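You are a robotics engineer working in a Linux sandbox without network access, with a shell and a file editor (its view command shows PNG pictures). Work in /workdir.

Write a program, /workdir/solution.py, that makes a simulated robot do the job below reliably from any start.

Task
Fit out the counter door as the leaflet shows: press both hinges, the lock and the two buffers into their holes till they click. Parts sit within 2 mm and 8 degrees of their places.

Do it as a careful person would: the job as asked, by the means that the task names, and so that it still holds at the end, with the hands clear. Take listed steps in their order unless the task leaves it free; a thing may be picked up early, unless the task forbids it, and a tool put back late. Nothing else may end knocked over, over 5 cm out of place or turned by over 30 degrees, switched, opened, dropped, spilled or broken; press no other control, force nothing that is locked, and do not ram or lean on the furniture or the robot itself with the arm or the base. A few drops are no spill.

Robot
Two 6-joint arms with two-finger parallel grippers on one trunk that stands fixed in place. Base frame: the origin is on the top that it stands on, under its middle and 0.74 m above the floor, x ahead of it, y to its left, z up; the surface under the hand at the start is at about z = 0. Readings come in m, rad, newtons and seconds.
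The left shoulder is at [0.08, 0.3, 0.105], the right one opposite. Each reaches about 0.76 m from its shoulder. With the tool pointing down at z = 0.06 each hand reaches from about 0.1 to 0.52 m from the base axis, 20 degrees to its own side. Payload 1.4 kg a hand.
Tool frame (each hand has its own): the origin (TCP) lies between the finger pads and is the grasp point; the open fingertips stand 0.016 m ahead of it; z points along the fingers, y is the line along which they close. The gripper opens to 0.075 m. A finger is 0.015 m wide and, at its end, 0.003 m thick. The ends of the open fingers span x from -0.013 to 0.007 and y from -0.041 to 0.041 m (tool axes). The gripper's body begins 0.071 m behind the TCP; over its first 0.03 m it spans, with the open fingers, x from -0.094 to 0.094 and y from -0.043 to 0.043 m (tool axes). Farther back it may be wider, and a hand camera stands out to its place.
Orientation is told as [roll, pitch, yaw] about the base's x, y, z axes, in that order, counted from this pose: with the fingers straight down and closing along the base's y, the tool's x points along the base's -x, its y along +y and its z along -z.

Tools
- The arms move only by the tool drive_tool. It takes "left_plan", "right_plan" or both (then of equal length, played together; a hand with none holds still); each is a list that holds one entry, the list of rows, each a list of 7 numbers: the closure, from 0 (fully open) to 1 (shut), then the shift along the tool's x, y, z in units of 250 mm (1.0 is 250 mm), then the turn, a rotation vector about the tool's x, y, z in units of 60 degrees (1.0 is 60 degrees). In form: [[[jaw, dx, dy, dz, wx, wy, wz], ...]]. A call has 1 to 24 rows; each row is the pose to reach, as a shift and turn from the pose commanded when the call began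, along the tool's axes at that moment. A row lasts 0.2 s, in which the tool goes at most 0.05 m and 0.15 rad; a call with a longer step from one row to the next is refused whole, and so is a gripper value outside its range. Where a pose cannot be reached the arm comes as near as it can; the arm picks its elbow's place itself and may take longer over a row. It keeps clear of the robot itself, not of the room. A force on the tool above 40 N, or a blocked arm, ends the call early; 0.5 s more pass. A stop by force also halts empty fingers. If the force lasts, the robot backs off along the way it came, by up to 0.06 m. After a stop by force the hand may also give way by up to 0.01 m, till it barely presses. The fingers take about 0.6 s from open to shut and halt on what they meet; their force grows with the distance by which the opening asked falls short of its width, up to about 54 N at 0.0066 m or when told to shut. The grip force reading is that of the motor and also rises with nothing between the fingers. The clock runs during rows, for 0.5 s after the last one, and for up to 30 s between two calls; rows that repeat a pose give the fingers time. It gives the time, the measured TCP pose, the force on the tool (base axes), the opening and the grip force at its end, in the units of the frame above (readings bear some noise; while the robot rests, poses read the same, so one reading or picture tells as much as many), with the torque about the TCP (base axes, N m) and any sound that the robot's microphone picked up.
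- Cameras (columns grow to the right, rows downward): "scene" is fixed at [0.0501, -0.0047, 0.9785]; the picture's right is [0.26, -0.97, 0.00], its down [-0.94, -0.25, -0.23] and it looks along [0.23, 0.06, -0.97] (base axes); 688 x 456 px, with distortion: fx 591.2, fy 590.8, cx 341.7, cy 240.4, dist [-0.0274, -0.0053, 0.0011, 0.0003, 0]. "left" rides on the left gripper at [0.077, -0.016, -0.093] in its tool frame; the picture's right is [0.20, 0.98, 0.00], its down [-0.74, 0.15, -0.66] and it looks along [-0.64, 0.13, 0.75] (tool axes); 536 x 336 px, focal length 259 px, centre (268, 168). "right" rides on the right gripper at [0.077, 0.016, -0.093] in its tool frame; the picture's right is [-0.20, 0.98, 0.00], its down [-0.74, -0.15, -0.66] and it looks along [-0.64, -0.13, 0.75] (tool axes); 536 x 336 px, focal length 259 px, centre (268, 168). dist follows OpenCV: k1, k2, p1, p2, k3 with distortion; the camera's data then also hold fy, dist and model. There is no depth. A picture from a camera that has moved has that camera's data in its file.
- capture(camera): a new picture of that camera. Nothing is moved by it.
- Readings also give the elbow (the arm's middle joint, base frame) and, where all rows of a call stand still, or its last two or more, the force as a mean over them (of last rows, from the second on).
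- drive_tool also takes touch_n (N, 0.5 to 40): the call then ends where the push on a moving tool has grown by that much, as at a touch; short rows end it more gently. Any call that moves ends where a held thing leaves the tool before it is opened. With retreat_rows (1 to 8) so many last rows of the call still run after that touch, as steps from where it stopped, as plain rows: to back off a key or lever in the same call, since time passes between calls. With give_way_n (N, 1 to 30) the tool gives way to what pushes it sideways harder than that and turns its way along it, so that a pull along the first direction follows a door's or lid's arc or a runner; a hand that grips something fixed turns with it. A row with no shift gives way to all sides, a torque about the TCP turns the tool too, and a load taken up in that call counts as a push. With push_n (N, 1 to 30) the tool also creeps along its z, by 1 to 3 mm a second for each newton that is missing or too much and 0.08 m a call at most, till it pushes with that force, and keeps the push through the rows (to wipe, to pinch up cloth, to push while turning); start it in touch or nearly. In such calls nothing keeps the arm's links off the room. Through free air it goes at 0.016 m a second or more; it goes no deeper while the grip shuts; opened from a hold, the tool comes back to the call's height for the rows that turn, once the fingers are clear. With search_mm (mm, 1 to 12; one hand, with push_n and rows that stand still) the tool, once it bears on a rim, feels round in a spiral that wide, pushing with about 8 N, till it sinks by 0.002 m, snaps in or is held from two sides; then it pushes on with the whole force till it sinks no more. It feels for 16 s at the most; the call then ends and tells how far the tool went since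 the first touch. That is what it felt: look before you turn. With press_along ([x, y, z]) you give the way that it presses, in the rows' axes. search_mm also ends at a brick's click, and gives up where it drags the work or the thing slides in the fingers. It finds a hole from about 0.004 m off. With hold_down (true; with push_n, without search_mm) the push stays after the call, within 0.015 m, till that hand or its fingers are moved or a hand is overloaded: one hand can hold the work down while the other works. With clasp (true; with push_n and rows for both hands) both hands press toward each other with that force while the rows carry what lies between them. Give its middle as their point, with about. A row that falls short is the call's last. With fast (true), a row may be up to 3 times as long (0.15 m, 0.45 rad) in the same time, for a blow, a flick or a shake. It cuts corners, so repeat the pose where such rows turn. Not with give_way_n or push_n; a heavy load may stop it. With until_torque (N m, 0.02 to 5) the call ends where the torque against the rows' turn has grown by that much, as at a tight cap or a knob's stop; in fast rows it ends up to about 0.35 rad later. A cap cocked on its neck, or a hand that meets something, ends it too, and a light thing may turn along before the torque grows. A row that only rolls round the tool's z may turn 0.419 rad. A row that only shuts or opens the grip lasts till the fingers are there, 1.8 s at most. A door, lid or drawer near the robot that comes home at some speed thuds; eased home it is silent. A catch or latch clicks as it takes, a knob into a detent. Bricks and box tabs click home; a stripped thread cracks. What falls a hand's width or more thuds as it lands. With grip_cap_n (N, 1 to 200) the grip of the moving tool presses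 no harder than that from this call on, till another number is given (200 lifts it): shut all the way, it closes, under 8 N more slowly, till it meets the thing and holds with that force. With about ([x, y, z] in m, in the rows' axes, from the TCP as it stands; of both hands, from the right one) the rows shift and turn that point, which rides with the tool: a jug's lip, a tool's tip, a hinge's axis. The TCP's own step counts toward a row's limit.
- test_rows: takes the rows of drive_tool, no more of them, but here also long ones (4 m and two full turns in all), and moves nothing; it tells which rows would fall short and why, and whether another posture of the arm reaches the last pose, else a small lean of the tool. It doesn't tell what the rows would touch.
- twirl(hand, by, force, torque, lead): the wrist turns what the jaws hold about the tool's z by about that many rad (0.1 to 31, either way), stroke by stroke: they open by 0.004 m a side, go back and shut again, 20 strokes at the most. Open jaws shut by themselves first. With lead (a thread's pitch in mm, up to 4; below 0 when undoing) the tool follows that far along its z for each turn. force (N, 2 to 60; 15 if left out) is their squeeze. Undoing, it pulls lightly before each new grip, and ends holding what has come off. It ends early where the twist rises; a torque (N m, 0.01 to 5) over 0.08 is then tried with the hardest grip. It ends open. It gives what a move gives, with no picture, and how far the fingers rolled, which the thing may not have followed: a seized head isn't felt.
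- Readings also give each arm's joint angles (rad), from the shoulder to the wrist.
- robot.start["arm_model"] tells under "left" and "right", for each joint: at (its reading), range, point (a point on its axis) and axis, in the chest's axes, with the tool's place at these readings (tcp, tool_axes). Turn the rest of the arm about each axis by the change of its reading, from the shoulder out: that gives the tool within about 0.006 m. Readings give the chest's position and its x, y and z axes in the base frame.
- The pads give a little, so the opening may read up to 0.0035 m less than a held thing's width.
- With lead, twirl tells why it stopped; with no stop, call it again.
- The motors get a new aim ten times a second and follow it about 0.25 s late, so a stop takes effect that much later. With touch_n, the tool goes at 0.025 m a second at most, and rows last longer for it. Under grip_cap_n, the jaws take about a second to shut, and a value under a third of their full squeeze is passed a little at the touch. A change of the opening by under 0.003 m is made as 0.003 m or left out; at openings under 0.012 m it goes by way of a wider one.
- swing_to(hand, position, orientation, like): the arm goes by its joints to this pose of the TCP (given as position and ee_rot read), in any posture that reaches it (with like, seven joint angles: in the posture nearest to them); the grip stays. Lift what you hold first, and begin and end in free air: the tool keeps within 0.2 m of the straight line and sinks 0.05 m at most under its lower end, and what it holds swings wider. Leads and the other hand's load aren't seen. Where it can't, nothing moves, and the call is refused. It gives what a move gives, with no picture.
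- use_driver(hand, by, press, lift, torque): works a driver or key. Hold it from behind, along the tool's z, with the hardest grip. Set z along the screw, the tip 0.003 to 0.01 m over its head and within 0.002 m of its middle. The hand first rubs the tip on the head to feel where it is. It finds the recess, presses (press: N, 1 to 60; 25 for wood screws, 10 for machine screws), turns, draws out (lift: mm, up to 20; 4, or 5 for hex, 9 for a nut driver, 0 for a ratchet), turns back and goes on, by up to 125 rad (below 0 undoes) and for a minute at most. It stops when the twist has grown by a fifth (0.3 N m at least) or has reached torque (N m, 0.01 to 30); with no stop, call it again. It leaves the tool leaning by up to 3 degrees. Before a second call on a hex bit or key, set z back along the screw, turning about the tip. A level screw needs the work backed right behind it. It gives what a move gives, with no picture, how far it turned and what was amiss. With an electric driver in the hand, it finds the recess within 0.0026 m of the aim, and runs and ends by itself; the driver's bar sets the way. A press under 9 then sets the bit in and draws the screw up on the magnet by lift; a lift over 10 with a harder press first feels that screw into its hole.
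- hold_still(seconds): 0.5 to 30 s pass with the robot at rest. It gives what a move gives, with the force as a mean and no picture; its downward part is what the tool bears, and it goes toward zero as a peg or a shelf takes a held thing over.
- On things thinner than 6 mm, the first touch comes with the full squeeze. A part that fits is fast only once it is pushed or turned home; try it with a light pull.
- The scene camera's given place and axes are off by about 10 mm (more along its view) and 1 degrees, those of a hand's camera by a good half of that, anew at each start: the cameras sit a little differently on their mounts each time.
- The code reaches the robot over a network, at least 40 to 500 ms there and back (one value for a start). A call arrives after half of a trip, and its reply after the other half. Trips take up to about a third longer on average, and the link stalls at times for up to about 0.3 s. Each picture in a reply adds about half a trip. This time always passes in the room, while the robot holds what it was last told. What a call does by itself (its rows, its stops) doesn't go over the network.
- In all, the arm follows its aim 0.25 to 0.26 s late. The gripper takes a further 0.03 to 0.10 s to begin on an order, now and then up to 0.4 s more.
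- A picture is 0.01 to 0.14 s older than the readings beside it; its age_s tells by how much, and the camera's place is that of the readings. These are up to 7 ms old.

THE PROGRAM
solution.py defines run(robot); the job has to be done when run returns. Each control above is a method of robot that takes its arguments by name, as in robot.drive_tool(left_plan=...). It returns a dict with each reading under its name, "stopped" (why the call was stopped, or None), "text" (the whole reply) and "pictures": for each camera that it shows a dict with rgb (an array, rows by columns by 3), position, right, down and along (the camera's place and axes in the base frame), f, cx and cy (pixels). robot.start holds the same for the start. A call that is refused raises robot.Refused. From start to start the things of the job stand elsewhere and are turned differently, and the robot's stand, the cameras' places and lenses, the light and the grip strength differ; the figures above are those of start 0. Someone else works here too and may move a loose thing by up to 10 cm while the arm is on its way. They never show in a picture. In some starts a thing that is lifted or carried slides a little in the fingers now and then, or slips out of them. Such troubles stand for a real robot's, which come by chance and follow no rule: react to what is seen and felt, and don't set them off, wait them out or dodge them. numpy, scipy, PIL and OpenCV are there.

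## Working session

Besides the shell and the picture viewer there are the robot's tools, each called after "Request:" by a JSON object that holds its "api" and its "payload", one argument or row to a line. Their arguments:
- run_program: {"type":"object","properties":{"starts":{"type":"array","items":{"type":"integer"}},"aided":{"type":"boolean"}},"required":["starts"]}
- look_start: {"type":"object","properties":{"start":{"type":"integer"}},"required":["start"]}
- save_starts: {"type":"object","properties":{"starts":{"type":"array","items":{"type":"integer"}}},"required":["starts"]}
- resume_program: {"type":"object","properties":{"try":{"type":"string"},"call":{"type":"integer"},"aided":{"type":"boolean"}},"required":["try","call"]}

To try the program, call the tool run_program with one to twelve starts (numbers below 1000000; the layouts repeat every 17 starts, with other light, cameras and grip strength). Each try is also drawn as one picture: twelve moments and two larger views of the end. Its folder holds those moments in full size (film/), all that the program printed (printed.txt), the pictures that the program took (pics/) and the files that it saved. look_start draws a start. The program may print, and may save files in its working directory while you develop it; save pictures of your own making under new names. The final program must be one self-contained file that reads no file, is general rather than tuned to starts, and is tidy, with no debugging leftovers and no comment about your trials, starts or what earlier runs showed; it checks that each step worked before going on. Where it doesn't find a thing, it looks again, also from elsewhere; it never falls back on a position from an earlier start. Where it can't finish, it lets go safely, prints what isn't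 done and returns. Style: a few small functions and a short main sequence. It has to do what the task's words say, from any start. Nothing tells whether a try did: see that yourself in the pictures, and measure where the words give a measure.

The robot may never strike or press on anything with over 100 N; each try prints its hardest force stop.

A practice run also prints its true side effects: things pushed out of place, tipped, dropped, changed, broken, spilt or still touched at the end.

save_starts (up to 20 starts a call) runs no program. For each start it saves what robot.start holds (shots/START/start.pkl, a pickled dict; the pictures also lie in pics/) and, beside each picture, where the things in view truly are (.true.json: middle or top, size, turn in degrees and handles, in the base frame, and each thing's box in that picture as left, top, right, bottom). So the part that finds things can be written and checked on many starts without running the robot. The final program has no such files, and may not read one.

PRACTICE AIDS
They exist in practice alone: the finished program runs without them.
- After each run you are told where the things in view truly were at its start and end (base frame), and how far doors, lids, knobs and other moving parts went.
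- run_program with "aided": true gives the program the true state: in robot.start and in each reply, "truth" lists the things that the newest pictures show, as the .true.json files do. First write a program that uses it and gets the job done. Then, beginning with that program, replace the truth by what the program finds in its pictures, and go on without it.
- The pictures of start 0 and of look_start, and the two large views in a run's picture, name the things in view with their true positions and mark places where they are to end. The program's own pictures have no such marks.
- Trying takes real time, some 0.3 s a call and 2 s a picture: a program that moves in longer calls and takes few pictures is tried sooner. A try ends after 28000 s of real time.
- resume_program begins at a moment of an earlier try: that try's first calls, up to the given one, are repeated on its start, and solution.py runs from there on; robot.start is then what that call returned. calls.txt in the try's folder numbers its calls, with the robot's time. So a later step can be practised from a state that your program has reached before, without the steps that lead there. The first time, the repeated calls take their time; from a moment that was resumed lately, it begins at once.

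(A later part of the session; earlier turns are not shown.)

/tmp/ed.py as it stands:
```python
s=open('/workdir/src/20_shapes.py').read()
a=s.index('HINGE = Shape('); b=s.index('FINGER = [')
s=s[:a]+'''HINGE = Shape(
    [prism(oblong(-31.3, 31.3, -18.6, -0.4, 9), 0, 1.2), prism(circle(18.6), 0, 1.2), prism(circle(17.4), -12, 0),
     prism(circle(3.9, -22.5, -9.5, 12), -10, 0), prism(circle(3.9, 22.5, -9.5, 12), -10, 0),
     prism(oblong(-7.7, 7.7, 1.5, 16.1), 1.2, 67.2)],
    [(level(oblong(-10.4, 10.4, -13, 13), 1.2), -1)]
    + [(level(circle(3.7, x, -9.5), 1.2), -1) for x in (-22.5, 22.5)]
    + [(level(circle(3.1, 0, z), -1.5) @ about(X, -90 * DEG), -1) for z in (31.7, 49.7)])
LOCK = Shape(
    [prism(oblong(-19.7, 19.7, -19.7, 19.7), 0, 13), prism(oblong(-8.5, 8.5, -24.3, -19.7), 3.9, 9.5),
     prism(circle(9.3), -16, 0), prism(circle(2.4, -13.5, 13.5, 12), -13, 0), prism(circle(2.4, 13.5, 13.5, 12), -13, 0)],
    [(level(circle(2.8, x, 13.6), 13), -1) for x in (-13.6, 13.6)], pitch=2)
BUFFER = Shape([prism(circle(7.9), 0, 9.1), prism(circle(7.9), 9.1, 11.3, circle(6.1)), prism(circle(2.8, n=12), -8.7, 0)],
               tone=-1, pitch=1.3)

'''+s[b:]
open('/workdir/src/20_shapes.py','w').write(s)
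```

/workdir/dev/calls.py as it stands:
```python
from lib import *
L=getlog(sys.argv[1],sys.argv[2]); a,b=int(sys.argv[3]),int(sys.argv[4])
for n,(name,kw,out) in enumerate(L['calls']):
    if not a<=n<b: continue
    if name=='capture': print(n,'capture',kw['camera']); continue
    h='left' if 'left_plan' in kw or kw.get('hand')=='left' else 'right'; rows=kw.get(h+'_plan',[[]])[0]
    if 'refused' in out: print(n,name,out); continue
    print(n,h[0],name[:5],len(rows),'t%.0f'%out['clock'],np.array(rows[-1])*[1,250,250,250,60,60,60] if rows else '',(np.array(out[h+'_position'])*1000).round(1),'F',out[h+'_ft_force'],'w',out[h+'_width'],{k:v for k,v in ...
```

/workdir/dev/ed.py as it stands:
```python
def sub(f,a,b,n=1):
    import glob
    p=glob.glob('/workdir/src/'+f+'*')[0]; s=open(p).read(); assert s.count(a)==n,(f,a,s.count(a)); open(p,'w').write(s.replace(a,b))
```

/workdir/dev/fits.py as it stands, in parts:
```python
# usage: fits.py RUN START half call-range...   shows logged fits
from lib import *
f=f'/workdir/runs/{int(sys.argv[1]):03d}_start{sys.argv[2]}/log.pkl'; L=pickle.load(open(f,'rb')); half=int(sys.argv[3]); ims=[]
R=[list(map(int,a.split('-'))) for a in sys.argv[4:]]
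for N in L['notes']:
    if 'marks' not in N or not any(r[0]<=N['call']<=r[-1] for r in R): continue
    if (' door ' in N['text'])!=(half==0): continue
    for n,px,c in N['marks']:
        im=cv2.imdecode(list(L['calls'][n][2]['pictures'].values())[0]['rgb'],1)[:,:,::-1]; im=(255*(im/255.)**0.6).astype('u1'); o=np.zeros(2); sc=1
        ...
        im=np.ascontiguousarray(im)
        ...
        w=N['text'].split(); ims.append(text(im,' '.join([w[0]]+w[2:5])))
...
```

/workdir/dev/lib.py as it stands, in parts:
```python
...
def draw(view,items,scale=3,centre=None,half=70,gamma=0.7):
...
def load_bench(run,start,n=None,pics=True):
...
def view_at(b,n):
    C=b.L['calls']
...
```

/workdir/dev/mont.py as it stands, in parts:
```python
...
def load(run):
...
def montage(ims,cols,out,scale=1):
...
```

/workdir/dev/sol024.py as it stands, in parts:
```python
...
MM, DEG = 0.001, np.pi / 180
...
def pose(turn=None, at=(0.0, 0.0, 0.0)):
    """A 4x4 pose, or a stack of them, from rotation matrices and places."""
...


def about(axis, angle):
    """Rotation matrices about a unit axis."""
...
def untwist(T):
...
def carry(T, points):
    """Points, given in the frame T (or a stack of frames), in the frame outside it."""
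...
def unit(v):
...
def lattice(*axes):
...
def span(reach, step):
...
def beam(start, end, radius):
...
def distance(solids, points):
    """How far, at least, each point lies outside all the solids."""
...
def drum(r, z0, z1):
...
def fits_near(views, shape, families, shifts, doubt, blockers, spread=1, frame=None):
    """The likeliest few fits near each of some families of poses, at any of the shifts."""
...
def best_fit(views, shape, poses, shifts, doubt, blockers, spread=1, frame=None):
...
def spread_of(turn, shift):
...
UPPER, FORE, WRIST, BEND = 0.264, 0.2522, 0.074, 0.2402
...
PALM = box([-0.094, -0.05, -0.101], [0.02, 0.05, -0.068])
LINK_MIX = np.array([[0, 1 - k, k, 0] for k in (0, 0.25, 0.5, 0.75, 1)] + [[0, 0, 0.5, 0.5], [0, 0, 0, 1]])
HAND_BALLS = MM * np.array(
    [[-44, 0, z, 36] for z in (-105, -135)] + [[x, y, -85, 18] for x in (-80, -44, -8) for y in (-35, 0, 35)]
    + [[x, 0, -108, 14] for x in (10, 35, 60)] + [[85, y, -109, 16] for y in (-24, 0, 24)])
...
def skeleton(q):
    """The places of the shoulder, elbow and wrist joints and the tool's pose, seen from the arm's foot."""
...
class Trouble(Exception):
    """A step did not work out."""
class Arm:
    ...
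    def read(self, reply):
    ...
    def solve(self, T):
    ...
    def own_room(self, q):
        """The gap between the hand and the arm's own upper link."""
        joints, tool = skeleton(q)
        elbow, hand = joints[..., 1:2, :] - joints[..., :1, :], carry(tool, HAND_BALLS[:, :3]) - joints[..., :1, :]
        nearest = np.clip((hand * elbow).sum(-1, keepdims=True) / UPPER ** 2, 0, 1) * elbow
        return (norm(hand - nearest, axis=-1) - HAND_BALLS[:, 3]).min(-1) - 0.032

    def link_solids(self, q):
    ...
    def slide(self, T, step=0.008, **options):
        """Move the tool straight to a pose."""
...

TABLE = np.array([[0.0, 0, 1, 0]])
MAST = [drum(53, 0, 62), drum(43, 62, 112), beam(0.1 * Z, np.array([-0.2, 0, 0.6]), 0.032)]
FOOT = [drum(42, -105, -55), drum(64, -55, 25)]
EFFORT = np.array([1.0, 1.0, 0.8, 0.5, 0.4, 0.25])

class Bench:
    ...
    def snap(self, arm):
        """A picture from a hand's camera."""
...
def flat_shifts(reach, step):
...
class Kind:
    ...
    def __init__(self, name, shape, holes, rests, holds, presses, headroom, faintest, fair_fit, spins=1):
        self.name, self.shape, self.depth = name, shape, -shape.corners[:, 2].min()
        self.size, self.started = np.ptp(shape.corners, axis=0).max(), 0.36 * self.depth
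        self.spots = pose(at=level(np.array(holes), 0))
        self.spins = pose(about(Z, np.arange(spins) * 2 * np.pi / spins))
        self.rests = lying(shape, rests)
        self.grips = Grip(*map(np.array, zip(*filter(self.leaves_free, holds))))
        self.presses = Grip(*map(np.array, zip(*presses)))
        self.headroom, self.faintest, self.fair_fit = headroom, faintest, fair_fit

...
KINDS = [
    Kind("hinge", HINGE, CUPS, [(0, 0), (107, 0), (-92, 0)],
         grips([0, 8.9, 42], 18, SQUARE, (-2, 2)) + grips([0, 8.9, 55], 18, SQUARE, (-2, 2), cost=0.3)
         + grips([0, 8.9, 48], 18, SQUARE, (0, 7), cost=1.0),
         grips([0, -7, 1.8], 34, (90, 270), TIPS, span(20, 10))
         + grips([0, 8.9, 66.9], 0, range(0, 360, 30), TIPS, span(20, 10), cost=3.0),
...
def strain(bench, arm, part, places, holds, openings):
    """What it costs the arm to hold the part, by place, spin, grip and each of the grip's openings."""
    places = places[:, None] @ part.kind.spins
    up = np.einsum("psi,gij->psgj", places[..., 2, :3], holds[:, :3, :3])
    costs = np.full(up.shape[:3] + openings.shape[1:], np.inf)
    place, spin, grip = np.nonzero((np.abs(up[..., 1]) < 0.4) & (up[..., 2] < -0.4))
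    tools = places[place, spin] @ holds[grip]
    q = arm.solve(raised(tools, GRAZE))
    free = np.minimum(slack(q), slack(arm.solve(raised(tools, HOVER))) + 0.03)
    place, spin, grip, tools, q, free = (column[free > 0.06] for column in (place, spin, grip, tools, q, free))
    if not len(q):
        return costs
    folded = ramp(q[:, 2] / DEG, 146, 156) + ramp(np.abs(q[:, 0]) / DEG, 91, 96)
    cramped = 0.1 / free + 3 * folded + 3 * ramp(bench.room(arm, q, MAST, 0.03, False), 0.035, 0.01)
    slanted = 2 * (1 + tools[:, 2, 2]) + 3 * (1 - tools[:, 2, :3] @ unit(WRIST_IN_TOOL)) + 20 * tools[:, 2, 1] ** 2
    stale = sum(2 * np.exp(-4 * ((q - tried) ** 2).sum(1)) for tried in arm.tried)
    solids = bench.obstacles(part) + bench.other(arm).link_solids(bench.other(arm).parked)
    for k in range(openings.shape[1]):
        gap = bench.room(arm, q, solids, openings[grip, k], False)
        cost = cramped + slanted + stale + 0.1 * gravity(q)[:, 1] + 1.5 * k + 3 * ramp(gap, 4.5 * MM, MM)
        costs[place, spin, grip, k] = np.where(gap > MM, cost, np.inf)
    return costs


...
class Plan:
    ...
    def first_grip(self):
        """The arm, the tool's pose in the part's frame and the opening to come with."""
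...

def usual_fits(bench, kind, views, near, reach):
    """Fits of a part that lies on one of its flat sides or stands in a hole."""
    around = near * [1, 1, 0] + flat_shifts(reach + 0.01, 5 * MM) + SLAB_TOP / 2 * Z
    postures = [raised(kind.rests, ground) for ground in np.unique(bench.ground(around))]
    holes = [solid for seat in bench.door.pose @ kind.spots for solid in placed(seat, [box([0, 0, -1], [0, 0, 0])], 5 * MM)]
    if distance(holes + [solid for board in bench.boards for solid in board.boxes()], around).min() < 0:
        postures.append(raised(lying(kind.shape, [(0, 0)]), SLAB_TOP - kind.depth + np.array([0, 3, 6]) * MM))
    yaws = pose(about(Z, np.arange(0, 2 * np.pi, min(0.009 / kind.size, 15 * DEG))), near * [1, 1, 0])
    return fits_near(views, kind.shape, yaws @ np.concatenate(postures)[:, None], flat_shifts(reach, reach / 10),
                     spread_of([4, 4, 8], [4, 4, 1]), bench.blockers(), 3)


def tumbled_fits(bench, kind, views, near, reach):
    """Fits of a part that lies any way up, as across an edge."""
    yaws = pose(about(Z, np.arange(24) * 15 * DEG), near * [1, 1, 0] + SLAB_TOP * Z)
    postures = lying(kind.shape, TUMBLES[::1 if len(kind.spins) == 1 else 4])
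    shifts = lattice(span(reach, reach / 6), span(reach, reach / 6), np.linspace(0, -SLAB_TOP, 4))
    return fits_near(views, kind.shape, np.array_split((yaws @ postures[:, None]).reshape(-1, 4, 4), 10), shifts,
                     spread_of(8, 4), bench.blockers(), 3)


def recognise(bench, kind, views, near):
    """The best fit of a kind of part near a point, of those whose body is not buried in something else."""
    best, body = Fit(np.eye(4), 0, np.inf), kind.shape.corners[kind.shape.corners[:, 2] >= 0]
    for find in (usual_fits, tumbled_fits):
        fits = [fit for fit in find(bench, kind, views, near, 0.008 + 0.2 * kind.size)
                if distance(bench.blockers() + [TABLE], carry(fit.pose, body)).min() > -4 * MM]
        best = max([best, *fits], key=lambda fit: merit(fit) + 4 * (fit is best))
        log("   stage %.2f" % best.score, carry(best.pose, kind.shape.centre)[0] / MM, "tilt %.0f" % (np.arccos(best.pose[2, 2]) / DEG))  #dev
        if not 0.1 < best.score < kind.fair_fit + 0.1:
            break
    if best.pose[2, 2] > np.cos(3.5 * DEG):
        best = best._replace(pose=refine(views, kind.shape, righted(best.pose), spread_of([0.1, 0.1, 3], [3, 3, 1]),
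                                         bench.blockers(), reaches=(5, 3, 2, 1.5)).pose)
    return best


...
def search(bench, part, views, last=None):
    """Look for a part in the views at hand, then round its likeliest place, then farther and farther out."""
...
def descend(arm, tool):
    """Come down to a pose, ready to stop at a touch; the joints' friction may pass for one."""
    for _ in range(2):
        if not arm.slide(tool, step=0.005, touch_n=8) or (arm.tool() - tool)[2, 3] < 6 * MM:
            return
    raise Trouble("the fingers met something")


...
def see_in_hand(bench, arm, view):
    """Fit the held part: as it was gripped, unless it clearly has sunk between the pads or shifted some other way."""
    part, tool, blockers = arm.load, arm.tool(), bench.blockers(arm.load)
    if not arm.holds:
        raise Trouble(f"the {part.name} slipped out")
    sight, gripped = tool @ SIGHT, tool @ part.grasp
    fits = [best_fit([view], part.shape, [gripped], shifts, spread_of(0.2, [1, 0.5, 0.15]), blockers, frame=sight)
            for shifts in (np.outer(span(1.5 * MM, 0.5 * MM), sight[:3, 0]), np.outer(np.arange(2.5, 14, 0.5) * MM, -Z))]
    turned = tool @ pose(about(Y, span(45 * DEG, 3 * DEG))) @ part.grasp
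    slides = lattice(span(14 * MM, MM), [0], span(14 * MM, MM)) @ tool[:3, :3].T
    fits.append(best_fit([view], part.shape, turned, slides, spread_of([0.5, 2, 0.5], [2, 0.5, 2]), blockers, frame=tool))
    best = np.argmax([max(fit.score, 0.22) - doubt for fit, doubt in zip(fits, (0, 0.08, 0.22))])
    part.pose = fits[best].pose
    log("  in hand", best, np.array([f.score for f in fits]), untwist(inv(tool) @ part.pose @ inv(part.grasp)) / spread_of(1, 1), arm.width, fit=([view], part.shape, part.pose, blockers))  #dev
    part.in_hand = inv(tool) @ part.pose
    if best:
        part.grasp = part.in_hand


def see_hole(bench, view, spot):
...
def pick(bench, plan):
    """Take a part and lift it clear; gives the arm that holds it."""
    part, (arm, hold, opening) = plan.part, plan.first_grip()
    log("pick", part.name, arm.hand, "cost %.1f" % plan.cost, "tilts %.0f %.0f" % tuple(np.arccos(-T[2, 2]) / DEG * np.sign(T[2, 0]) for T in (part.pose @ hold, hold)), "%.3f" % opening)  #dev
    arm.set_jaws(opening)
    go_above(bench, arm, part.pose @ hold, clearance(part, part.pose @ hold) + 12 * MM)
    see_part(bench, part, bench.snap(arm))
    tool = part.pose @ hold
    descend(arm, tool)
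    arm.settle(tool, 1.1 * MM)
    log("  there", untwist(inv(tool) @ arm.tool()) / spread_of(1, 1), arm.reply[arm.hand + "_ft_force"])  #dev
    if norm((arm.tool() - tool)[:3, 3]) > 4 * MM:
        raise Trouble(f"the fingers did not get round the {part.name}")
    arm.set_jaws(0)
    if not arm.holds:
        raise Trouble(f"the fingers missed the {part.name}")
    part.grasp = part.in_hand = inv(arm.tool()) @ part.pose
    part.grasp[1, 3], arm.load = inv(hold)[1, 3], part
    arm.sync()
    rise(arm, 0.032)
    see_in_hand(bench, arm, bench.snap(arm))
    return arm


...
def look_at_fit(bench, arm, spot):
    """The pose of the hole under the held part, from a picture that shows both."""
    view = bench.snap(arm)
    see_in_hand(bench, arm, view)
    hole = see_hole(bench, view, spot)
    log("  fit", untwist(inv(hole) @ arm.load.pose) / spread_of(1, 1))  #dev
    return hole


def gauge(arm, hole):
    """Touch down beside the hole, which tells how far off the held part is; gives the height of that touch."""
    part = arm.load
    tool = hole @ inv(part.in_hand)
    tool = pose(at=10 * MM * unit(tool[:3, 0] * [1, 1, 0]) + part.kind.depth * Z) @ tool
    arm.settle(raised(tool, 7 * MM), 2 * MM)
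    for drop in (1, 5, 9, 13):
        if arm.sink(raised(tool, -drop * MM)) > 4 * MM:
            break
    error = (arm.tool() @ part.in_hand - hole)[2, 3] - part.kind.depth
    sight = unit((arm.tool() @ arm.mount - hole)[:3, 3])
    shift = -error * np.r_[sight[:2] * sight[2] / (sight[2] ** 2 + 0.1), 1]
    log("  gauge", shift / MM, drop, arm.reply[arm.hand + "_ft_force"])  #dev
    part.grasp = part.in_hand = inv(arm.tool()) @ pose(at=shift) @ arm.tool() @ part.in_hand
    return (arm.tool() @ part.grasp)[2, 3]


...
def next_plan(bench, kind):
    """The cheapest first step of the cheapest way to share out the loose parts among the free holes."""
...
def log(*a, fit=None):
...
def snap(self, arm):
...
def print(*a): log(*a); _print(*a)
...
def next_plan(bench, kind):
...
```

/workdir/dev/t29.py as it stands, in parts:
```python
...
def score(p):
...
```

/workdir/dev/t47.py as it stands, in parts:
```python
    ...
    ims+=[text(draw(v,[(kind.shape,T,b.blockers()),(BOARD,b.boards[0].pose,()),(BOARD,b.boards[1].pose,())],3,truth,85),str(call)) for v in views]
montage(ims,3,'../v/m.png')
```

```bash
cd /workdir/runs; grep -vE "peak|bear|door 0|fit \[|stage" 024_start97/log.txt | cut -c1-170 | sed -n 75,150p; cd ../dev; python calls.py 24 59 443 452 | cut -c1-330;  python calls.py 24 59 464 470 | cut -c1-330; python fits.py 24 97 75 397-440 168 194 221 325 346 354
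```

```text
418 t1192   hop [-2.4 -0.2 -7.7] [0.3, -0.4, -0.3]
419 t1197    sunk [ -1.6   5.4 -13.3]
426 t1225   firm [-0.2 -0.6  0.   4.9 -2.3 -1.6] F[-1.5, 0.1, 30.0] 
432 t1236   see part 0.19 [ 3.2 -3.5  2.3]
432 t1236 Trying again: the hinge is not where it was
444 t1257   inspect hinge [0.126 0.104 0.057] tilt 0 0.69 [  0.5   0.6   0.7 238.4 181.3 214.1]
444 t1257 plan hinge
444 t1257 pick hinge right cost 3.3 tilts -15 -15 0.032
452 t1284   see part 0.59 [-0.306 -0.306 -0.025]
455 t1299   there [ 0.031  0.062  0.074  0.017  0.461 -0.486] [0.0, -0.1, -0.7]
459 t1304   in hand 0 [0.638 0.43  0.638] [-0.005  0.002  0.019  0.017  0.026  0.009] 0.0143
462 t1307   in hand 0 [0.625 0.375 0.614] [-0.009  0.003  0.023  0.021  0.08   0.013] 0.0143
466 t1329   gauge [ 0.5 -0.5  0.9] 5 [-0.5, -0.3, 0.7]
468 t1330   in hand 0 [0.55  0.526 0.605] [-0.039 -0.011  0.01   0.156  0.18   0.149] 0.0143
472 t1352   hop [ 0.3 -1.  -5.7] [-0.1, 0.8, 0.2]
473 t1357    sunk [  0.   -1.4 -11. ]
476 t1368     !  snap
477 t1369   firm [ 0.3  0.1 -0.1 -0.1  1.1  0.4] F[-0.2, 1.3, 13.2] heard: snap
491 t1397   home? 0.77 [ 0.443 -0.265 -0.236 -0.527 -0.11  -0.296]
491 t1397 plan lock
491 t1397 pick lock left cost 3.4 tilts -15 -15 0.053
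496 t1407   see part 0.57 [-0.195 -0.337  0.013]
500 t1426   there [-0.065  0.064 -0.092 -0.886  0.088  0.166] [0.8, -1.8, 0.0]
504 t1431   in hand 0 [0.37  0.204 0.551] [ 0.  -0.  -0.  -1.2 -0.1 -1. ] 0.0393
508 t1440   in hand 2 [0.324 0.178 0.594] [ 0.  -0.1 -0.  -4.1 -0.   3.8] 0.0393
512 t1461   gauge [-0.8 -1.5  1.9] 9 [-1.1, -0.7, 4.0]
514 t1463   in hand 0 [0.522 0.406 0.583] [ 0.011 -0.01  -0.015  0.147 -0.362  0.14 ] 0.0393
518 t1484   hop [ 0.7  0.8 -6.9] [0.4, 0.2, -1.0]
519 t1490    sunk [  0.2   1.4 -14.9]
523 t1506     !  snap
524 t1507   firm [-0.1  0.3  0.5 -0.5 -1.2 -0.6] F[2.6, -1.4, 20.0] heard: snap
536 t1531   home? 0.75 [ 0.288 -0.175  0.579 -0.107  0.368 -0.592]
536 t1531 plan buffer
536 t1531 pick buffer left cost 32.0 tilts -18 163 0.030
545 t1585   there [ 0.004 -0.052 -0.094  0.676 -0.487  0.805] [-4.7, -1.1, -1.4]
549 t1591   in hand 2 [0.426 0.083 0.659] [-0.   3.1  0.  -4.6 -0.   6.4] 0.0143
549 t1591   lay [0.203 0.147 0.03 ] tilt 180
551 t1596     ! stopped in row 19 (left hand): the held thing left the tool; the commanded pose is now the measured one 
552 t1597 Trying again: stopped in row 19 (left hand): the held thing left the tool; the commanded pose is now the measured one
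564 t1618   inspect buffer [0.216 0.146 0.023] tilt 13 0.54 [ 0.5  0.3  0.6 64.8 59.6 65.5]
586 t1664   inspect buffer [0.221 0.148 0.026] tilt 90 0.88 [ 0.8  0.8  0.8 52.4 54.6 59.2]
586 t1664 plan buffer
586 t1664 pick buffer left cost 13.2 tilts -45 45 0.030
590 t1688   see part 0.83 [-0.3 -0.4  0.9]
594 t1707   there [-0.12   0.101 -0.264 -0.222  0.564  0.707] [-0.3, 0.3, -0.1]
598 t1712   in hand 0 [0.422 0.158 0.489] [ 0.004 -0.001 -0.001  0.288 -0.146  0.244] 0.014
601 t1719   in hand 1 [0.407 0.736 0.505] [ 0.   0.   0.  -2.1 -0.3  3.4] 0.014
605 t1740   gauge [0.2 0.1 1.7] 9 [1.4, 0.7, 2.8]
607 t1741   in hand 0 [0.764 0.467 0.455] [ 0.006 -0.004 -0.001 -0.163 -0.204 -0.13 ] 0.014
609 t1752   hop [ 0.  -0.5 -5. ] [-0.5, -0.6, 0.5]
610 t1757    sunk [-0.7  0.1 -5.3]
618 t1773   see part 0.80 [-0.176  0.644 -0.53 ]
621 t1786   touch [-0.4 -0.1 -0.5  0.7  1.3 -0.9]
624 t1801     !  snap
625 t1802   press left 0.0 tilt 10 [-1.  -0.5 -0.4 -1.4  0.8  0.3] F[-0.2, 0.3, 19.4] heard: snap
636 t1820   home? 0.92 [ 0.026  0.077 -0.003 -0.387 -0.173  0.511]
636 t1820 plan buffer
636 t1820 pick buffer right cost 37.2 tilts -33 148 0.030
647 t1860   there [ 0.1 -0.7 -0.3 -3.4 -1.  -0.2] [-1.3, -1.0, 1.8]
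651 t1865   in hand 0 [0.509 0.281 0.683] [ 0.004 -0.    -0.003 -0.249 -0.011 -0.207] 0.0143
651 t1865   lay [ 0.26  -0.21   0.012] tilt 180
654 t1871   in hand 0 [0.521 0.177 0.705] [ 0.003 -0.001 -0.002 -0.324 -0.001 -0.269] 0.0143
667 t1896   inspect buffer [ 0.262 -0.209  0.011] tilt 180 0.89 [ 0.8  0.8  0.8 65.5 61.8 61. ]
667 t1896 plan buffer
667 t1896 pick buffer right cost 21.0 tilts 38 -142 0.030
671 t1903   see part 0.79 [ 0.5 -1.  -0.1]
672 t1906   there [-0.  -0.  -0.3  0.2 -0.3  1.1] [0.1, 0.4, 0.7]
676 t1911   in hand 0 [0.635 0.587 0.38 ] [-0.004 -0.005 -0.     0.054  0.135  0.047] 0.014
676 t1911   lay [0.261 0.107 0.027] tilt 90
680 t1925   in hand 0 [0.611 0.16  0.443] [-0.     0.002  0.     0.061  0.032  0.053] 0.014
696 t1959   inspect buffer [0.265 0.106 0.026] tilt 90 0.86 [ 0.8  0.7  0.8 52.3 56.1 59.7]
696 t1959 plan buffer
696 t1959 pick buffer left cost 11.3 tilts -55 35 0.030
700 t1965   see part 0.85 [-1.1  0.2  0.1]
703 t1978   there [ 0.112 -0.221  0.249 -0.753 -0.586  0.45 ] [-0.1, 1.2, -0.2]
707 t1983   in hand 0 [0.62  0.192 0.705] [ 0.004 -0.001 -0.002 -0.314 -0.232 -0.259] 0.014
443 r drive 16 t1214 [   0.6    29.2  -279.89 -128.33   30.61   17.    -14.52] [ 215.1 -356.1   41.5] F [2.9, 0.5, -0.7] w 0.03  
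444 capture right
445 r drive 10 t1217 [ 0.6  -6.04  4.4  30.52 -2.01 -0.72  0.2 ] [ 217.  -357.7   27.7] F [-0.1, 0.2, 5.1] w 0.03 {'touch_n': 8} ["right hand out of reach, approached as far as the arm can: row 5 (row 5: the arm would meet the robot's body; "]
446 r swing 0 t1218  [ 216.7 -357.    28. ] F [-0.1, 0.9, 0.8] w 0.03 {'like': [-0.347, -0.159, 0.0, 2.367, 0.934, 1.545, -0.117]} 
447 r drive 7 t1219 [ 0.6   3.11  0.71 16.58 -0.04  0.41  1.03] [ 216.8 -357.2   27.9] F [1.0, 0.1, 3.2] w 0.03 {'touch_n': 8} ["right hand out of reach, approached as far as the arm can: row 1 (row 1: the arm would meet the robot's body; "]
448 r swing 0 t1220  [ 216.8 -356.7   28. ] F [0.5, -0.3, 0.4] w 0.03 {'like': [-0.347, -0.159, 0.0, 2.367, 0.934, 1.543, -0.115]} 
449 r drive 4 t1221 [ 0.6  0.   0.   0.   0.   0.  -0. ] [ 216.7 -356.7   28. ] F [0.1, 0.9, 0.4] w 0.03  
450 r drive 14 t1224 [  0.6   -2.57   3.6  -56.23   0.1   -0.9   -0.8 ] [ 216.2 -354.4   77.3] F [0.6, 0.1, -2.3] w 0.03  
451 r swing 0 t1226  [ 216.5 -354.6   77.1] F [0.2, -0.4, 0.2] w 0.03 {'like': [-0.332, -0.22, 0.0, 2.211, 1.157, 1.543, -0.113]} 
464 capture right
465 r drive 10 t1255 [ 0.6   2.25 -4.81 29.2  -0.12  1.14 -0.75] [ 217.1 -358.8   28.4] F [0.8, 1.1, 2.2] w 0.03 {'touch_n': 8} ["right hand out of reach, approached as far as the arm can: row 4 (row 4: the arm would meet the robot's body; "]
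466 r swing 0 t1256  [ 217.  -358.1   28.2] F [0.1, 0.0, -0.1] w 0.03 {'like': [-0.347, -0.155, 0.0, 2.363, 0.935, 1.552, -0.108]} 
467 r drive 7 t1257 [ 0.6   3.39  4.71 17.17 -1.39  0.48  1.03] [ 217.2 -358.1   27.9] F [1.7, -0.6, 5.7] w 0.03 {'touch_n': 8} ["right hand out of reach, approached as far as the arm can: row 2 (row 2: the arm would meet the robot's body; "]
468 r swing 0 t1258  [ 217.  -357.7   28.1] F [0.2, -0.6, 1.0] w 0.03 {'like': [-0.346, -0.157, 0.0, 2.363, 0.935, 1.55, -0.106]} 
469 r drive 4 t1259 [ 0.6  0.   0.   0.  -0.   0.   0. ] [ 217.  -357.7   28.1] F [-0.9, -0.5, 0.7] w 0.03  
14
```

View /workdir/v/m.png

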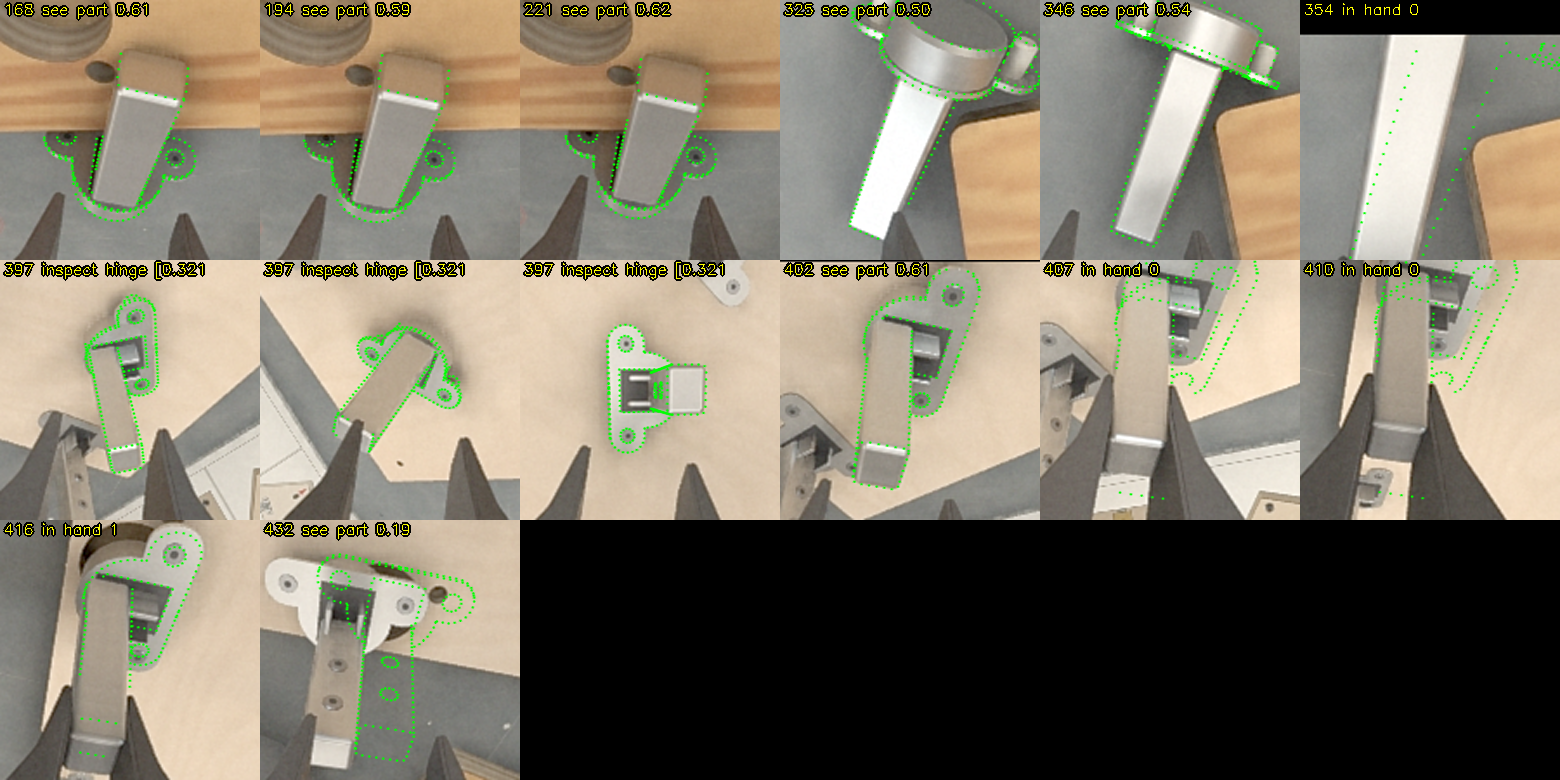

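```bash
cd /workdir/dev; python - <<'E'
import glob,re,numpy as np
S=[];G=[]
for f in sorted(glob.glob('/workdir/runs/02[0-4]*/log.txt')):
    L=open(f).read().split('\n'); kind=None
    for i,l in enumerate(L):
        if ' pick ' in l: kind=l.split()[3]
        m=re.search(r'in hand (\d) \[(.*?)\]',l)
        if m and ' door ' in L[i+1]:
            s=np.array(m[2].split(),float); S.append((s[int(m[1])],kind,f[14:25],l[:110]))
        m=re.search(r'gauge \[(.*?)\]',l)
        if m: G.append((abs(float(m[1].split()[2])),kind,f[14:25],l[:70]))
for s in sorted(S)[:16]: print(s)
print(len(S))
for g in sorted(G)[::-1][:14]: print(g)
print(len(G))
E
```

```text
(np.float64(0.056), 'buffer', '020_start37', '615 t1829   in hand 0 [0.056 0.263 0.329] [0.  0.  0.  1.1 0.  0.9] 0.0146')
(np.float64(0.059), 'buffer', '020_start37', '602 t1805   in hand 0 [0.059 0.297 0.358] [0.  0.  0.  1.1 0.  0.9] 0.0146')
(np.float64(0.064), 'buffer', '020_start37', '658 t1917   in hand 0 [0.064 0.288 0.306] [ 0.  -0.   0.   1.2  0.   1. ] 0.0146')
(np.float64(0.066), 'buffer', '020_start37', '629 t1853   in hand 0 [0.066 0.29  0.329] [0.  0.  0.  1.  0.  0.9] 0.0146')
(np.float64(0.07), 'buffer', '020_start37', '595 t1793   in hand 0 [0.07  0.224 0.357] [0.  0.  0.  0.9 0.  0.8] 0.0146')
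(np.float64(0.07), 'buffer', '020_start37', '609 t1817   in hand 0 [0.07  0.269 0.26 ] [0.  0.  0.  1.  0.  0.9] 0.0146')
(np.float64(0.07), 'buffer', '020_start37', '652 t1905   in hand 0 [0.07  0.29  0.316] [0.  0.  0.  1.1 0.1 0.9] 0.0146')
(np.float64(0.074), 'buffer', '020_start37', '622 t1841   in hand 0 [0.074 0.284 0.332] [0.  0.  0.  1.  0.  0.9] 0.0146')
(np.float64(0.074), 'buffer', '020_start37', '645 t1894   in hand 0 [0.074 0.287 0.314] [0.  0.  0.  1.1 0.1 0.9] 0.0146')
(np.float64(0.075), 'buffer', '020_start37', '638 t1882   in hand 0 [0.075 0.29  0.31 ] [0.  0.  0.  1.1 0.  0.9] 0.0146')
(np.float64(0.103), 'buffer', '020_start37', '851 t2490   in hand 0 [0.103 0.237 0.224] [0.001 0.001 0.    0.727 0.015 0.611] 0.0146')
(np.float64(0.112), 'buffer', '020_start37', '709 t2019   in hand 0 [0.112 0.23  0.251] [-0.  -0.  -0.   1.2 -0.   1. ] 0.0146')
(np.float64(0.117), 'buffer', '020_start37', '695 t2000   in hand 0 [0.117 0.253 0.254] [-0.  -0.  -0.   1.2 -0.   1. ] 0.0146')
(np.float64(0.12), 'buffer', '020_start37', '688 t1991   in hand 0 [0.12  0.227 0.244] [-0.  -0.  -0.   1.2 -0.   1. ] 0.0146')
(np.float64(0.126), 'buffer', '020_start37', '702 t2010   in hand 0 [0.126 0.25  0.261] [-0.   0.  -0.   1.1 -0.   0.9] 0.0146')
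(np.float64(0.13), 'buffer', '020_start37', '681 t1980   in hand 0 [0.13  0.238 0.246] [ 0.  -0.   0.   1.2  0.   1. ] 0.0146')
498
(21.0, 'buffer', '023_start62', '324 t882   gauge [  1.9   2.6 -21. ] 1 [0.3, -1.1, 1.5]')
(18.5, 'hinge', '024_start97', '414 t1180   gauge [ 11.7  -4.8 -18.5] 1 [0.2, 2.3, 14.5]')
(10.3, 'buffer', '020_start37', '593 t1791   gauge [12.6 -9.  10.3] 13 [0.0, -2.1, 2.3]')
(9.2, 'buffer', '020_start37', '777 t2208   gauge [ 7.4 11.7  9.2] 13 [-0.3, 4.1, 5.7]')
(8.3, 'buffer', '020_start37', '553 t1668   gauge [9.2 8.4 8.3] 13 [-0.3, 2.5, 3.5]')
(8.2, 'lock', '020_start35', '331 t989   gauge [0.6 2.8 8.2] 13 [-1.9, 0.3, 3.3]')
(6.6, 'buffer', '020_start37', '672 t1968   gauge [ 8.1 -5.7  6.6] 13 [1.7, -3.2, 5.8]')
(4.7, 'buffer', '020_start40', '418 t1107   gauge [0.2 0.6 4.7] 9 [1.0, 1.3, 1.3]')
(4.5, 'buffer', '023_start66', '452 t1356   gauge [0.2 0.4 4.5] 9 [-1.3, 0.9, 0.7]')
(4.2, 'buffer', '020_start37', '806 t2321   gauge [3.4 5.2 4.2] 9 [-0.5, 5.7, 6.0]')
(4.1, 'buffer', '020_start37', '828 t2410   gauge [3.5 5.  4.1] 9 [0.1, 3.6, 7.3]')
(4.0, 'buffer', '020_start41', '378 t963   gauge [ 0.4 -0.4  4. ] 9 [0.3, 0.0, 0.8]')
(4.0, 'buffer', '020_start38', '377 t1049   gauge [-0.2 -0.4  4. ] 9 [-0.8, -0.3, 0.0]')
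(3.8, 'buffer', '020_start43', '313 t855   gauge [1.  1.3 3.8] 9 [-0.4, 0.1, 0.8]')
208
```

```bash
cd /workdir/dev; python - <<'E'
import glob,re,numpy as np
S=[]
for f in sorted(glob.glob('/workdir/runs/02[0-4]*/log.txt')):
    if '020_start37' in f: continue
    L=open(f).read().split('\n'); kind=None
    for i,l in enumerate(L):
        if ' pick ' in l: kind=l.split()[3]
        m=re.search(r'in hand (\d) \[(.*?)\]',l)
        if m and ' door ' in L[i+1]:
            nxt=[x for x in L[i:i+14] if ' hop ' in x][:1]
            s=np.array(m[2].split(),float); S.append((float(s[int(m[1])]),kind,f[14:25],l[:100],nxt and nxt[0][8:45]))
for s in sorted(S)[:22]: print(s)
E
```

```text
(0.177, 'hinge', '024_start97', '410 t1158   in hand 0 [0.177 0.175 0.295] [-0.012  0.004  0.005 -0.631  0.1   -0.528] 0.0143', '2   hop [-2.4 -0.2 -7.7] [0.3, -0.4, ')
(0.229, 'buffer', '020_start43', '404 t1156   in hand 0 [0.229 0.198 0.359] [ 0.    -0.002  0.    -0.61   0.022 -0.511] 0.0161', '7   hop [ 1.8 -2.7 -0.2] [-0.7, -0.3,')
(0.304, 'buffer', '024_start53', '414 t1050   in hand 0 [0.304 0.199 0.445] [-0.  -0.   0.  -1.2  0.1 -1. ] 0.0145', '3   hop [ 1.3 -0.6 -5.9] [-1.0, -1.0,')
(0.306, 'hinge', '020_start40', '180 t459   in hand 0 [0.306 0.209 0.394] [ 0.007  0.013  0.017 -0.022 -0.015 -0.018] 0.0143', '   hop [-0.8  0.2 -3. ] [0.1, -1.2, 1')
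(0.34, 'lock', '020_start35', '340 t1016   in hand 0 [0.34  0.336 0.498] [ 0.003  0.014 -0.007  0.095 -0.074  0.088] 0.0437', '8   hop [-0.4 -2.1 -0.2] [-1.3, -1.6,')
(0.343, 'hinge', '024_start53', '295 t720   in hand 0 [0.343 0.215 0.471] [-0.037  0.003  0.013 -0.168  0.339 -0.145] 0.0142', '   hop [-0.9  2.3 -6.3] [-0.3, 0.3, -')
(0.344, 'lock', '020_start35', '347 t1041   in hand 0 [0.344 0.38  0.509] [ 0.004  0.018 -0.006  0.135 -0.097  0.122] 0.0437', '3   hop [ 0.3 -2.2 -0.4] [-1.6, 0.5, ')
(0.345, 'hinge', '020_start41', '215 t546   in hand 0 [0.345 0.355 0.471] [-0.014  0.011 -0.008  0.126 -0.027  0.112] 0.0173', '   hop [-0.8 -0.3 -7.1] [0.7, 0.5, -1')
(0.345, 'hinge', '024_start53', '301 t742   in hand 0 [0.345 0.22  0.473] [-0.012  0.019  0.008  0.026  0.113  0.019] 0.0142', '   hop [-0.9  2.3 -6.3] [-0.3, 0.3, -')
(0.349, 'lock', '020_start35', '354 t1066   in hand 0 [0.349 0.394 0.506] [ 0.003  0.016 -0.007  0.118 -0.076  0.107] 0.0437', '8   hop [ 0.5 -0.9 -7.2] [0.0, 1.4, -')
(0.351, 'lock', '020_start35', '333 t990   in hand 0 [0.351 0.397 0.559] [ 0.004  0.018 -0.004  0.124 -0.143  0.112] 0.0437', '3   hop [-0.7 -1.4 -0.3] [-2.6, -0.6,')
(0.354, 'buffer', '024_start53', '419 t1068   in hand 0 [0.354 0.286 0.514] [-0.003 -0.001 -0.     0.24   0.129  0.2  ] 0.0145', '3   hop [ 1.3 -0.6 -5.9] [-1.0, -1.0,')
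(0.358, 'hinge', '024_start97', '416 t1181   in hand 1 [0.187 0.358 0.432] [ 0.  -0.   0.   4.  -0.1 12.6] 0.0143', '2   hop [-2.4 -0.2 -7.7] [0.3, -0.4, ')
(0.36, 'buffer', '020_start43', '335 t922   in hand 0 [0.36  0.289 0.455] [-0.    -0.     0.     0.32   0.016  0.268] 0.0161', '   hop [ 1.8 -0.5 -0.1] [1.5, 0.1, -0')
(0.36, 'hinge', '020_start43', '191 t509   in hand 0 [0.36  0.241 0.476] [ 0.01  -0.026  0.001  0.117 -0.087  0.108] 0.0173', '   hop [-1.5 -0.4 -6. ] [-0.4, -1.0, ')
(0.363, 'buffer', '020_start43', '363 t1018   in hand 0 [0.363 0.254 0.455] [ 0.    -0.    -0.     0.296 -0.025  0.249] 0.0159', '4   hop [ 2.7 -2.6 -0.1] [-0.9, 0.7, ')
(0.377, 'hinge', '020_start40', '175 t441   in hand 0 [0.377 0.162 0.403] [-0.01  -0.007  0.026 -0.313  0.126 -0.253] 0.0143', '   hop [-0.8  0.2 -3. ] [0.1, -1.2, 1')
(0.378, 'buffer', '020_start43', '390 t1108   in hand 0 [0.378 0.201 0.456] [0.    0.    0.    0.246 0.    0.207] 0.0161', '9   hop [ 1.5 -2.7 -0.3] [0.2, -0.4, ')
(0.38, 'buffer', '020_start43', '383 t1084   in hand 0 [0.38  0.18  0.458] [-0.    -0.    -0.     0.282 -0.014  0.238] 0.0159', '6   hop [ 1.1 -3.9  0. ] [0.5, -0.1, ')
(0.381, 'buffer', '020_start43', '328 t898   in hand 0 [0.381 0.393 0.455] [ 0.001 -0.    -0.001  0.324 -0.077  0.274] 0.0159', '   hop [ 3.8 -4.2 -0. ] [-0.7, -0.3, ')
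(0.383, 'buffer', '020_start43', '342 t946   in hand 0 [0.383 0.383 0.442] [ 0.    -0.    -0.     0.335 -0.055  0.283] 0.0158', '   hop [ 2.9 -3.1 -0. ] [-1.1, 1.5, -')
(0.386, 'buffer', '020_start43', '349 t970   in hand 0 [0.386 0.286 0.494] [-0.    -0.001 -0.     0.332  0.004  0.279] 0.0161', '   hop [ 1.8 -4.3  0.1] [0.1, 0.8, 0.')
```

```bash
cd /workdir/dev; python - <<'E'
from ed import *
sub('70','''        self.size, self.started = np.ptp(shape.corners, axis=0).max(), 0.36 * self.depth
''','''        self.size, self.started = np.ptp(shape.corners, axis=0).max(), 0.36 * self.depth
        self.play = 8 * MM + 0.2 * self.size
''')
sub('75','''def usual_fits(bench, kind, views, near, reach):''','''def usual_fits(bench, kind, views, near):''')
sub('75','''flat_shifts(reach + 0.01, 5 * MM)''','''flat_shifts(kind.play + 0.01, 5 * MM)''')
sub('75','''    return fits_near(views, kind.shape, yaws @ np.concatenate(postures)[:, None], flat_shifts(reach, reach / 10),
''','''    return fits_near(views, kind.shape, yaws @ np.concatenate(postures)[:, None], flat_shifts(kind.play, kind.play / 10),
''')
sub('75','''def tumbled_fits(bench, kind, views, near, reach):''','''def tumbled_fits(bench, kind, views, near):''')
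sub('75','''lattice(span(reach, reach / 6), span(reach, reach / 6), np''','''lattice(span(kind.play, kind.play / 6), span(kind.play, kind.play / 6), np''')
sub('75','''find(bench, kind, views, near, 0.008 + 0.2 * kind.size)''','''find(bench, kind, views, near)''')
sub('80','''    """Fit the held part: as it was gripped, unless it clearly has sunk between the pads or shifted some other way."""
    part, tool, blockers = arm.load, arm.tool(), bench.blockers(arm.load)
''','''    """Fit the held part as it was gripped, unless it clearly has sunk or shifted between the pads; gives the score."""
    part, tool, blockers, play = arm.load, arm.tool(), bench.blockers(arm.load), arm.load.kind.play
''')
sub('80','''    fits = [best_fit([view], part.shape, [gripped], shifts, spread_of(0.2, [1, 0.5, 0.15]), blockers, frame=sight)
            for shifts in (np.outer(span(1.5 * MM, 0.5 * MM), sight[:3, 0]), np.outer(np.arange(2.5, 14, 0.5) * MM, -Z))]
''','''    same, sunk = np.outer(span(1.5 * MM, 0.5 * MM), sight[:3, 0]), np.outer(np.arange(2.5 * MM, play, 0.5 * MM), -Z)
    fits = [best_fit([view], part.shape, [gripped], shifts, spread_of(0.2, [1, 0.5, 0.15]), blockers, frame=sight)
            for shifts in (same, sunk)]
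''')
sub('80','''lattice(span(14 * MM, MM), [0], span(14 * MM, MM))''','''lattice(span(play, MM), [0], span(play, MM))''')
sub('80','''    if best:
        part.grasp = part.in_hand
''','''    if best:
        part.grasp = part.in_hand
    return fits[best].score
''')
sub('80','''    view = bench.snap(arm)
    see_in_hand(bench, arm, view)
    hole =''','''    view = bench.snap(arm)
    if see_in_hand(bench, arm, view) < 0.22:
        raise Trouble(f"the {arm.load.name} does not show clearly in the fingers")
    hole =''')
sub('80','''    sight = unit((arm.tool() @ arm.mount - hole)[:3, 3])
''','''    if abs(error) > 9 * MM:
        raise Trouble(f"the {part.name} did not touch down where it should")
    sight = unit((arm.tool() @ arm.mount - hole)[:3, 3])
''')
sub('80','''        if not arm.slide(tool, step=0.005, touch_n=8) or (arm.tool() - tool)[2, 3] < 6 * MM:
            return
    raise Trouble("the fingers met something")
''','''        stopped = arm.slide(tool, step=0.005, touch_n=8)
        if not stopped or (arm.tool() - tool)[2, 3] < 6 * MM:
            return
    raise Trouble(stopped)
''')
sub('80','''    if norm((arm.tool() - tool)[:3, 3]) > 4 * MM:''','''    if norm((arm.tool() - tool)[:3, 3] * [1, 1, 0.65]) > 4 * MM:''')
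sub('70','''stale = sum(2 * np.exp''','''stale = sum(3 * np.exp''')
sub('50','''TABLE = np.array([[0.0, 0, 1, 0]])
MAST = [drum(53, 0, 62), drum(43, 62, 112), beam(0.1 * Z, np.array([-0.2, 0, 0.6]), 0.032)]
FOOT = [drum(42, -105, -55), drum(64, -55, 25)]
''','''TABLE = np.array([[0.0, 0, 1, 0]])
MAST = [drum(53, 0, 62), drum(43, 62, 112), beam(0.1 * Z, np.array([-0.2, 0, 0.6]), 0.032)]
''')
sub('40','''LINK_MIX =''','''FOOT = [drum(42, -105, -55), drum(64, -55, 25)]
LINK_MIX =''')
sub('40','''        """The gap between the hand and the arm's own upper link."""
        joints, tool = skeleton(q)
        elbow, hand = joints[..., 1:2, :] - joints[..., :1, :], carry(tool, HAND_BALLS[:, :3]) - joints[..., :1, :]
        nearest = np.clip((hand * elbow).sum(-1, keepdims=True) / UPPER ** 2, 0, 1) * elbow
        return (norm(hand - nearest, axis=-1) - HAND_BALLS[:, 3]).min(-1) - 0.032
''','''        """The gap between the hand and the arm's own upper link and foot, as the robot reckons it from its readings."""
        joints, tool = skeleton(q)
        hand, shoulder = carry(tool, HAND_BALLS[:, :3]), joints[..., :1, :]
        link = joints[..., 1:2, :] - shoulder
        nearest = shoulder + np.clip(((hand - shoulder) * link).sum(-1, keepdims=True) / UPPER ** 2, 0, 1) * link
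        return (np.minimum(norm(hand - nearest, axis=-1) - 0.032, distance(FOOT, hand) - 2 * MM) - HAND_BALLS[:, 3]).min(-1)
''')
E
cat > t57.py <<'E'
from lib import *
import lib
def log(*a,fit=None): print(*a)
lib.log=log
b=load_bench(24,97,397,False); arm=b.arms[0]; part=[p for p in b.parts if p.name=='hinge' and not p.home][0]
arm.read(b.L['calls'][403][2]); arm.aim=arm.q; part.grasp=part.in_hand=inv(arm.tool())@part.pose; arm.load=part; arm.opening=0
for n in (406,409,415):
    v=view_at(b,n); t=time.time(); see_in_hand(b,arm,v); print(time.time()-t)
for run,st,call in((24,59,441),(24,59,461),(24,97,160),(23,62,302)):
    b=load_bench(run,st,call,False)
    for a in b.arms: a.tried=[]
    kind=KINDS[0] if st==97 else KINDS[2]
    P=next_plan(b,kind); arm,hold,o=P.first_grip(); T=P.part.pose@hold; q=arm.solve(T)
    print(st,P.cost,arm.hand,(q/DEG).round(),arm.own_room(q[None])/MM,np.arccos(-hold[2,2])/DEG)
E
python t57.py
```

```text
  in hand 0 [0.11 0.19 0.37] [ 0.01 -0.   -0.   -1.23 -0.   -1.03] 0.0143
0.7476866245269775
  in hand 0 [0.14 0.15 0.28] [-0.   -0.    0.01 -0.3   0.08 -0.25] 0.0143
0.5953130722045898
  in hand 0 [0.14 0.21 0.27] [ 0.01  0.   -0.   -0.51 -0.07 -0.43] 0.0143
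0.5377585887908936
59 24.312796963526754 right [-14. -19. 146.  49.  -5. -63.] [47.13] 85.24124267029377
59 24.31262309279368 right [-13. -19. 146.  49.  -5. -63.] [46.75] 84.88641919698603
97 17.356618843778367 left [-71.  31.  88.  28.   4.  -2.] [256.2] 59.99999999999999
62 19.122155914990074 right [-3. 27. 97. 57. -3. 53.] [188.13] 90.0
```

```bash
cd /workdir/dev; cat > t58.py <<'E'
from lib import *
b=load_bench(24,97,397,False); arm=b.arms[0]; part=[p for p in b.parts if p.name=='hinge' and not p.home][0]
arm.read(b.L['calls'][403][2]); arm.aim=arm.q; part.grasp=part.in_hand=inv(arm.tool())@part.pose; arm.load=part; arm.opening=0
print(part.grasp[:3,3]/MM); ims=[]
for n in (406,409,415):
    v=view_at(b,n); tool=arm.tool(); g=tool@part.grasp; bl=b.blockers(part)
    fits=fits_near([v],part.shape,[tool@pose(about(Y,span(30*DEG,2*DEG)))@part.grasp],lattice(span(.03,MM),span(3*MM,MM),span(.03,MM))@tool[:3,:3].T,spread_of(3,3),bl,frame=tool)
    f=max(fits,key=merit); print(n,f.score,untwist(inv(tool)@f.pose@inv(part.grasp))/spread_of(1,1),(f.pose-g)[:3,3]/MM,[round(x.score,2) for x in fits])
    ims.append(draw(v,[(part.shape,g,bl),(part.shape,f.pose,bl)],3,carry(g,part.shape.centre)[0],85))
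montage(ims,3,'../v/m.png')
E
python t58.py; python calls.py 24 97 402 411 | cut -c1-200
```

```text
[10.05 11.05 42.1 ]
406 0.5896750968756078 [ 1.05 -0.85 -0.52  2.39 -2.62 16.15] [ -3.27  -2.97 -16.37] [np.float64(0.59), np.float64(0.49), np.float64(0.59)]
409 0.6500267613608243 [ 0.93 -2.04 -0.19  3.02 -2.64 20.79] [  1.93  -5.17 -20.9 ] [np.float64(0.65), np.float64(0.61), np.float64(0.63)]
415 0.6634920042966824 [ 0.41 -0.83 -0.31  2.67 -2.54 20.36] [  2.09  -4.92 -20.2 ] [np.float64(0.65), np.float64(0.66), np.float64(0.6)]
402 l drive 15 t1148 [ 0.57 11.77 -7.94 48.78  1.74 -1.16 -1.75] [310.   62.7  76.4] F [0.1, 0.8, 1.9] w 0.0323 {'touch_n': 8} 
403 l drive 4 t1150 [ 1.  0. -0.  0. -0. -0.  0.] [309.9  62.6  76.1] F [1.8, 0.1, 6.1] w 0.0143  
404 l swing 0 t1151  [310.5  63.2  76.5] F [0.6, -0.1, 0.3] w 0.0143 {'like': [0.737, 0.209, 0.0, 1.775, 0.922, 1.377, -0.597]} 
405 l drive 11 t1153 [  1.   -11.53   3.04 -42.67  -1.06  -1.24  -0.39] [310.3  66.1 104.2] F [-1.1, -0.1, -2.6] w 0.0143  
406 capture left
407 l swing 0 t1155  [310.2  65.6 103.7] F [-0.3, -0.2, -1.0] w 0.0143 {'like': [0.73, 0.206, 0.0, 1.665, 1.052, 1.377, -0.6]} 
408 l drive 14 t1158 [   1.     57.23 -170.72   -0.51  -12.22   -2.36  -44.86] [132.9  84.   96.2] F [1.1, -1.1, 2.0] w 0.0143  
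409 capture left
410 l drive 23 t1164 [ 1.   12.38 -0.22  5.55  0.19  1.07  0.18] [129.5  85.7  95.9] F [1.5, 0.9, 7.0] w 0.0143  
```

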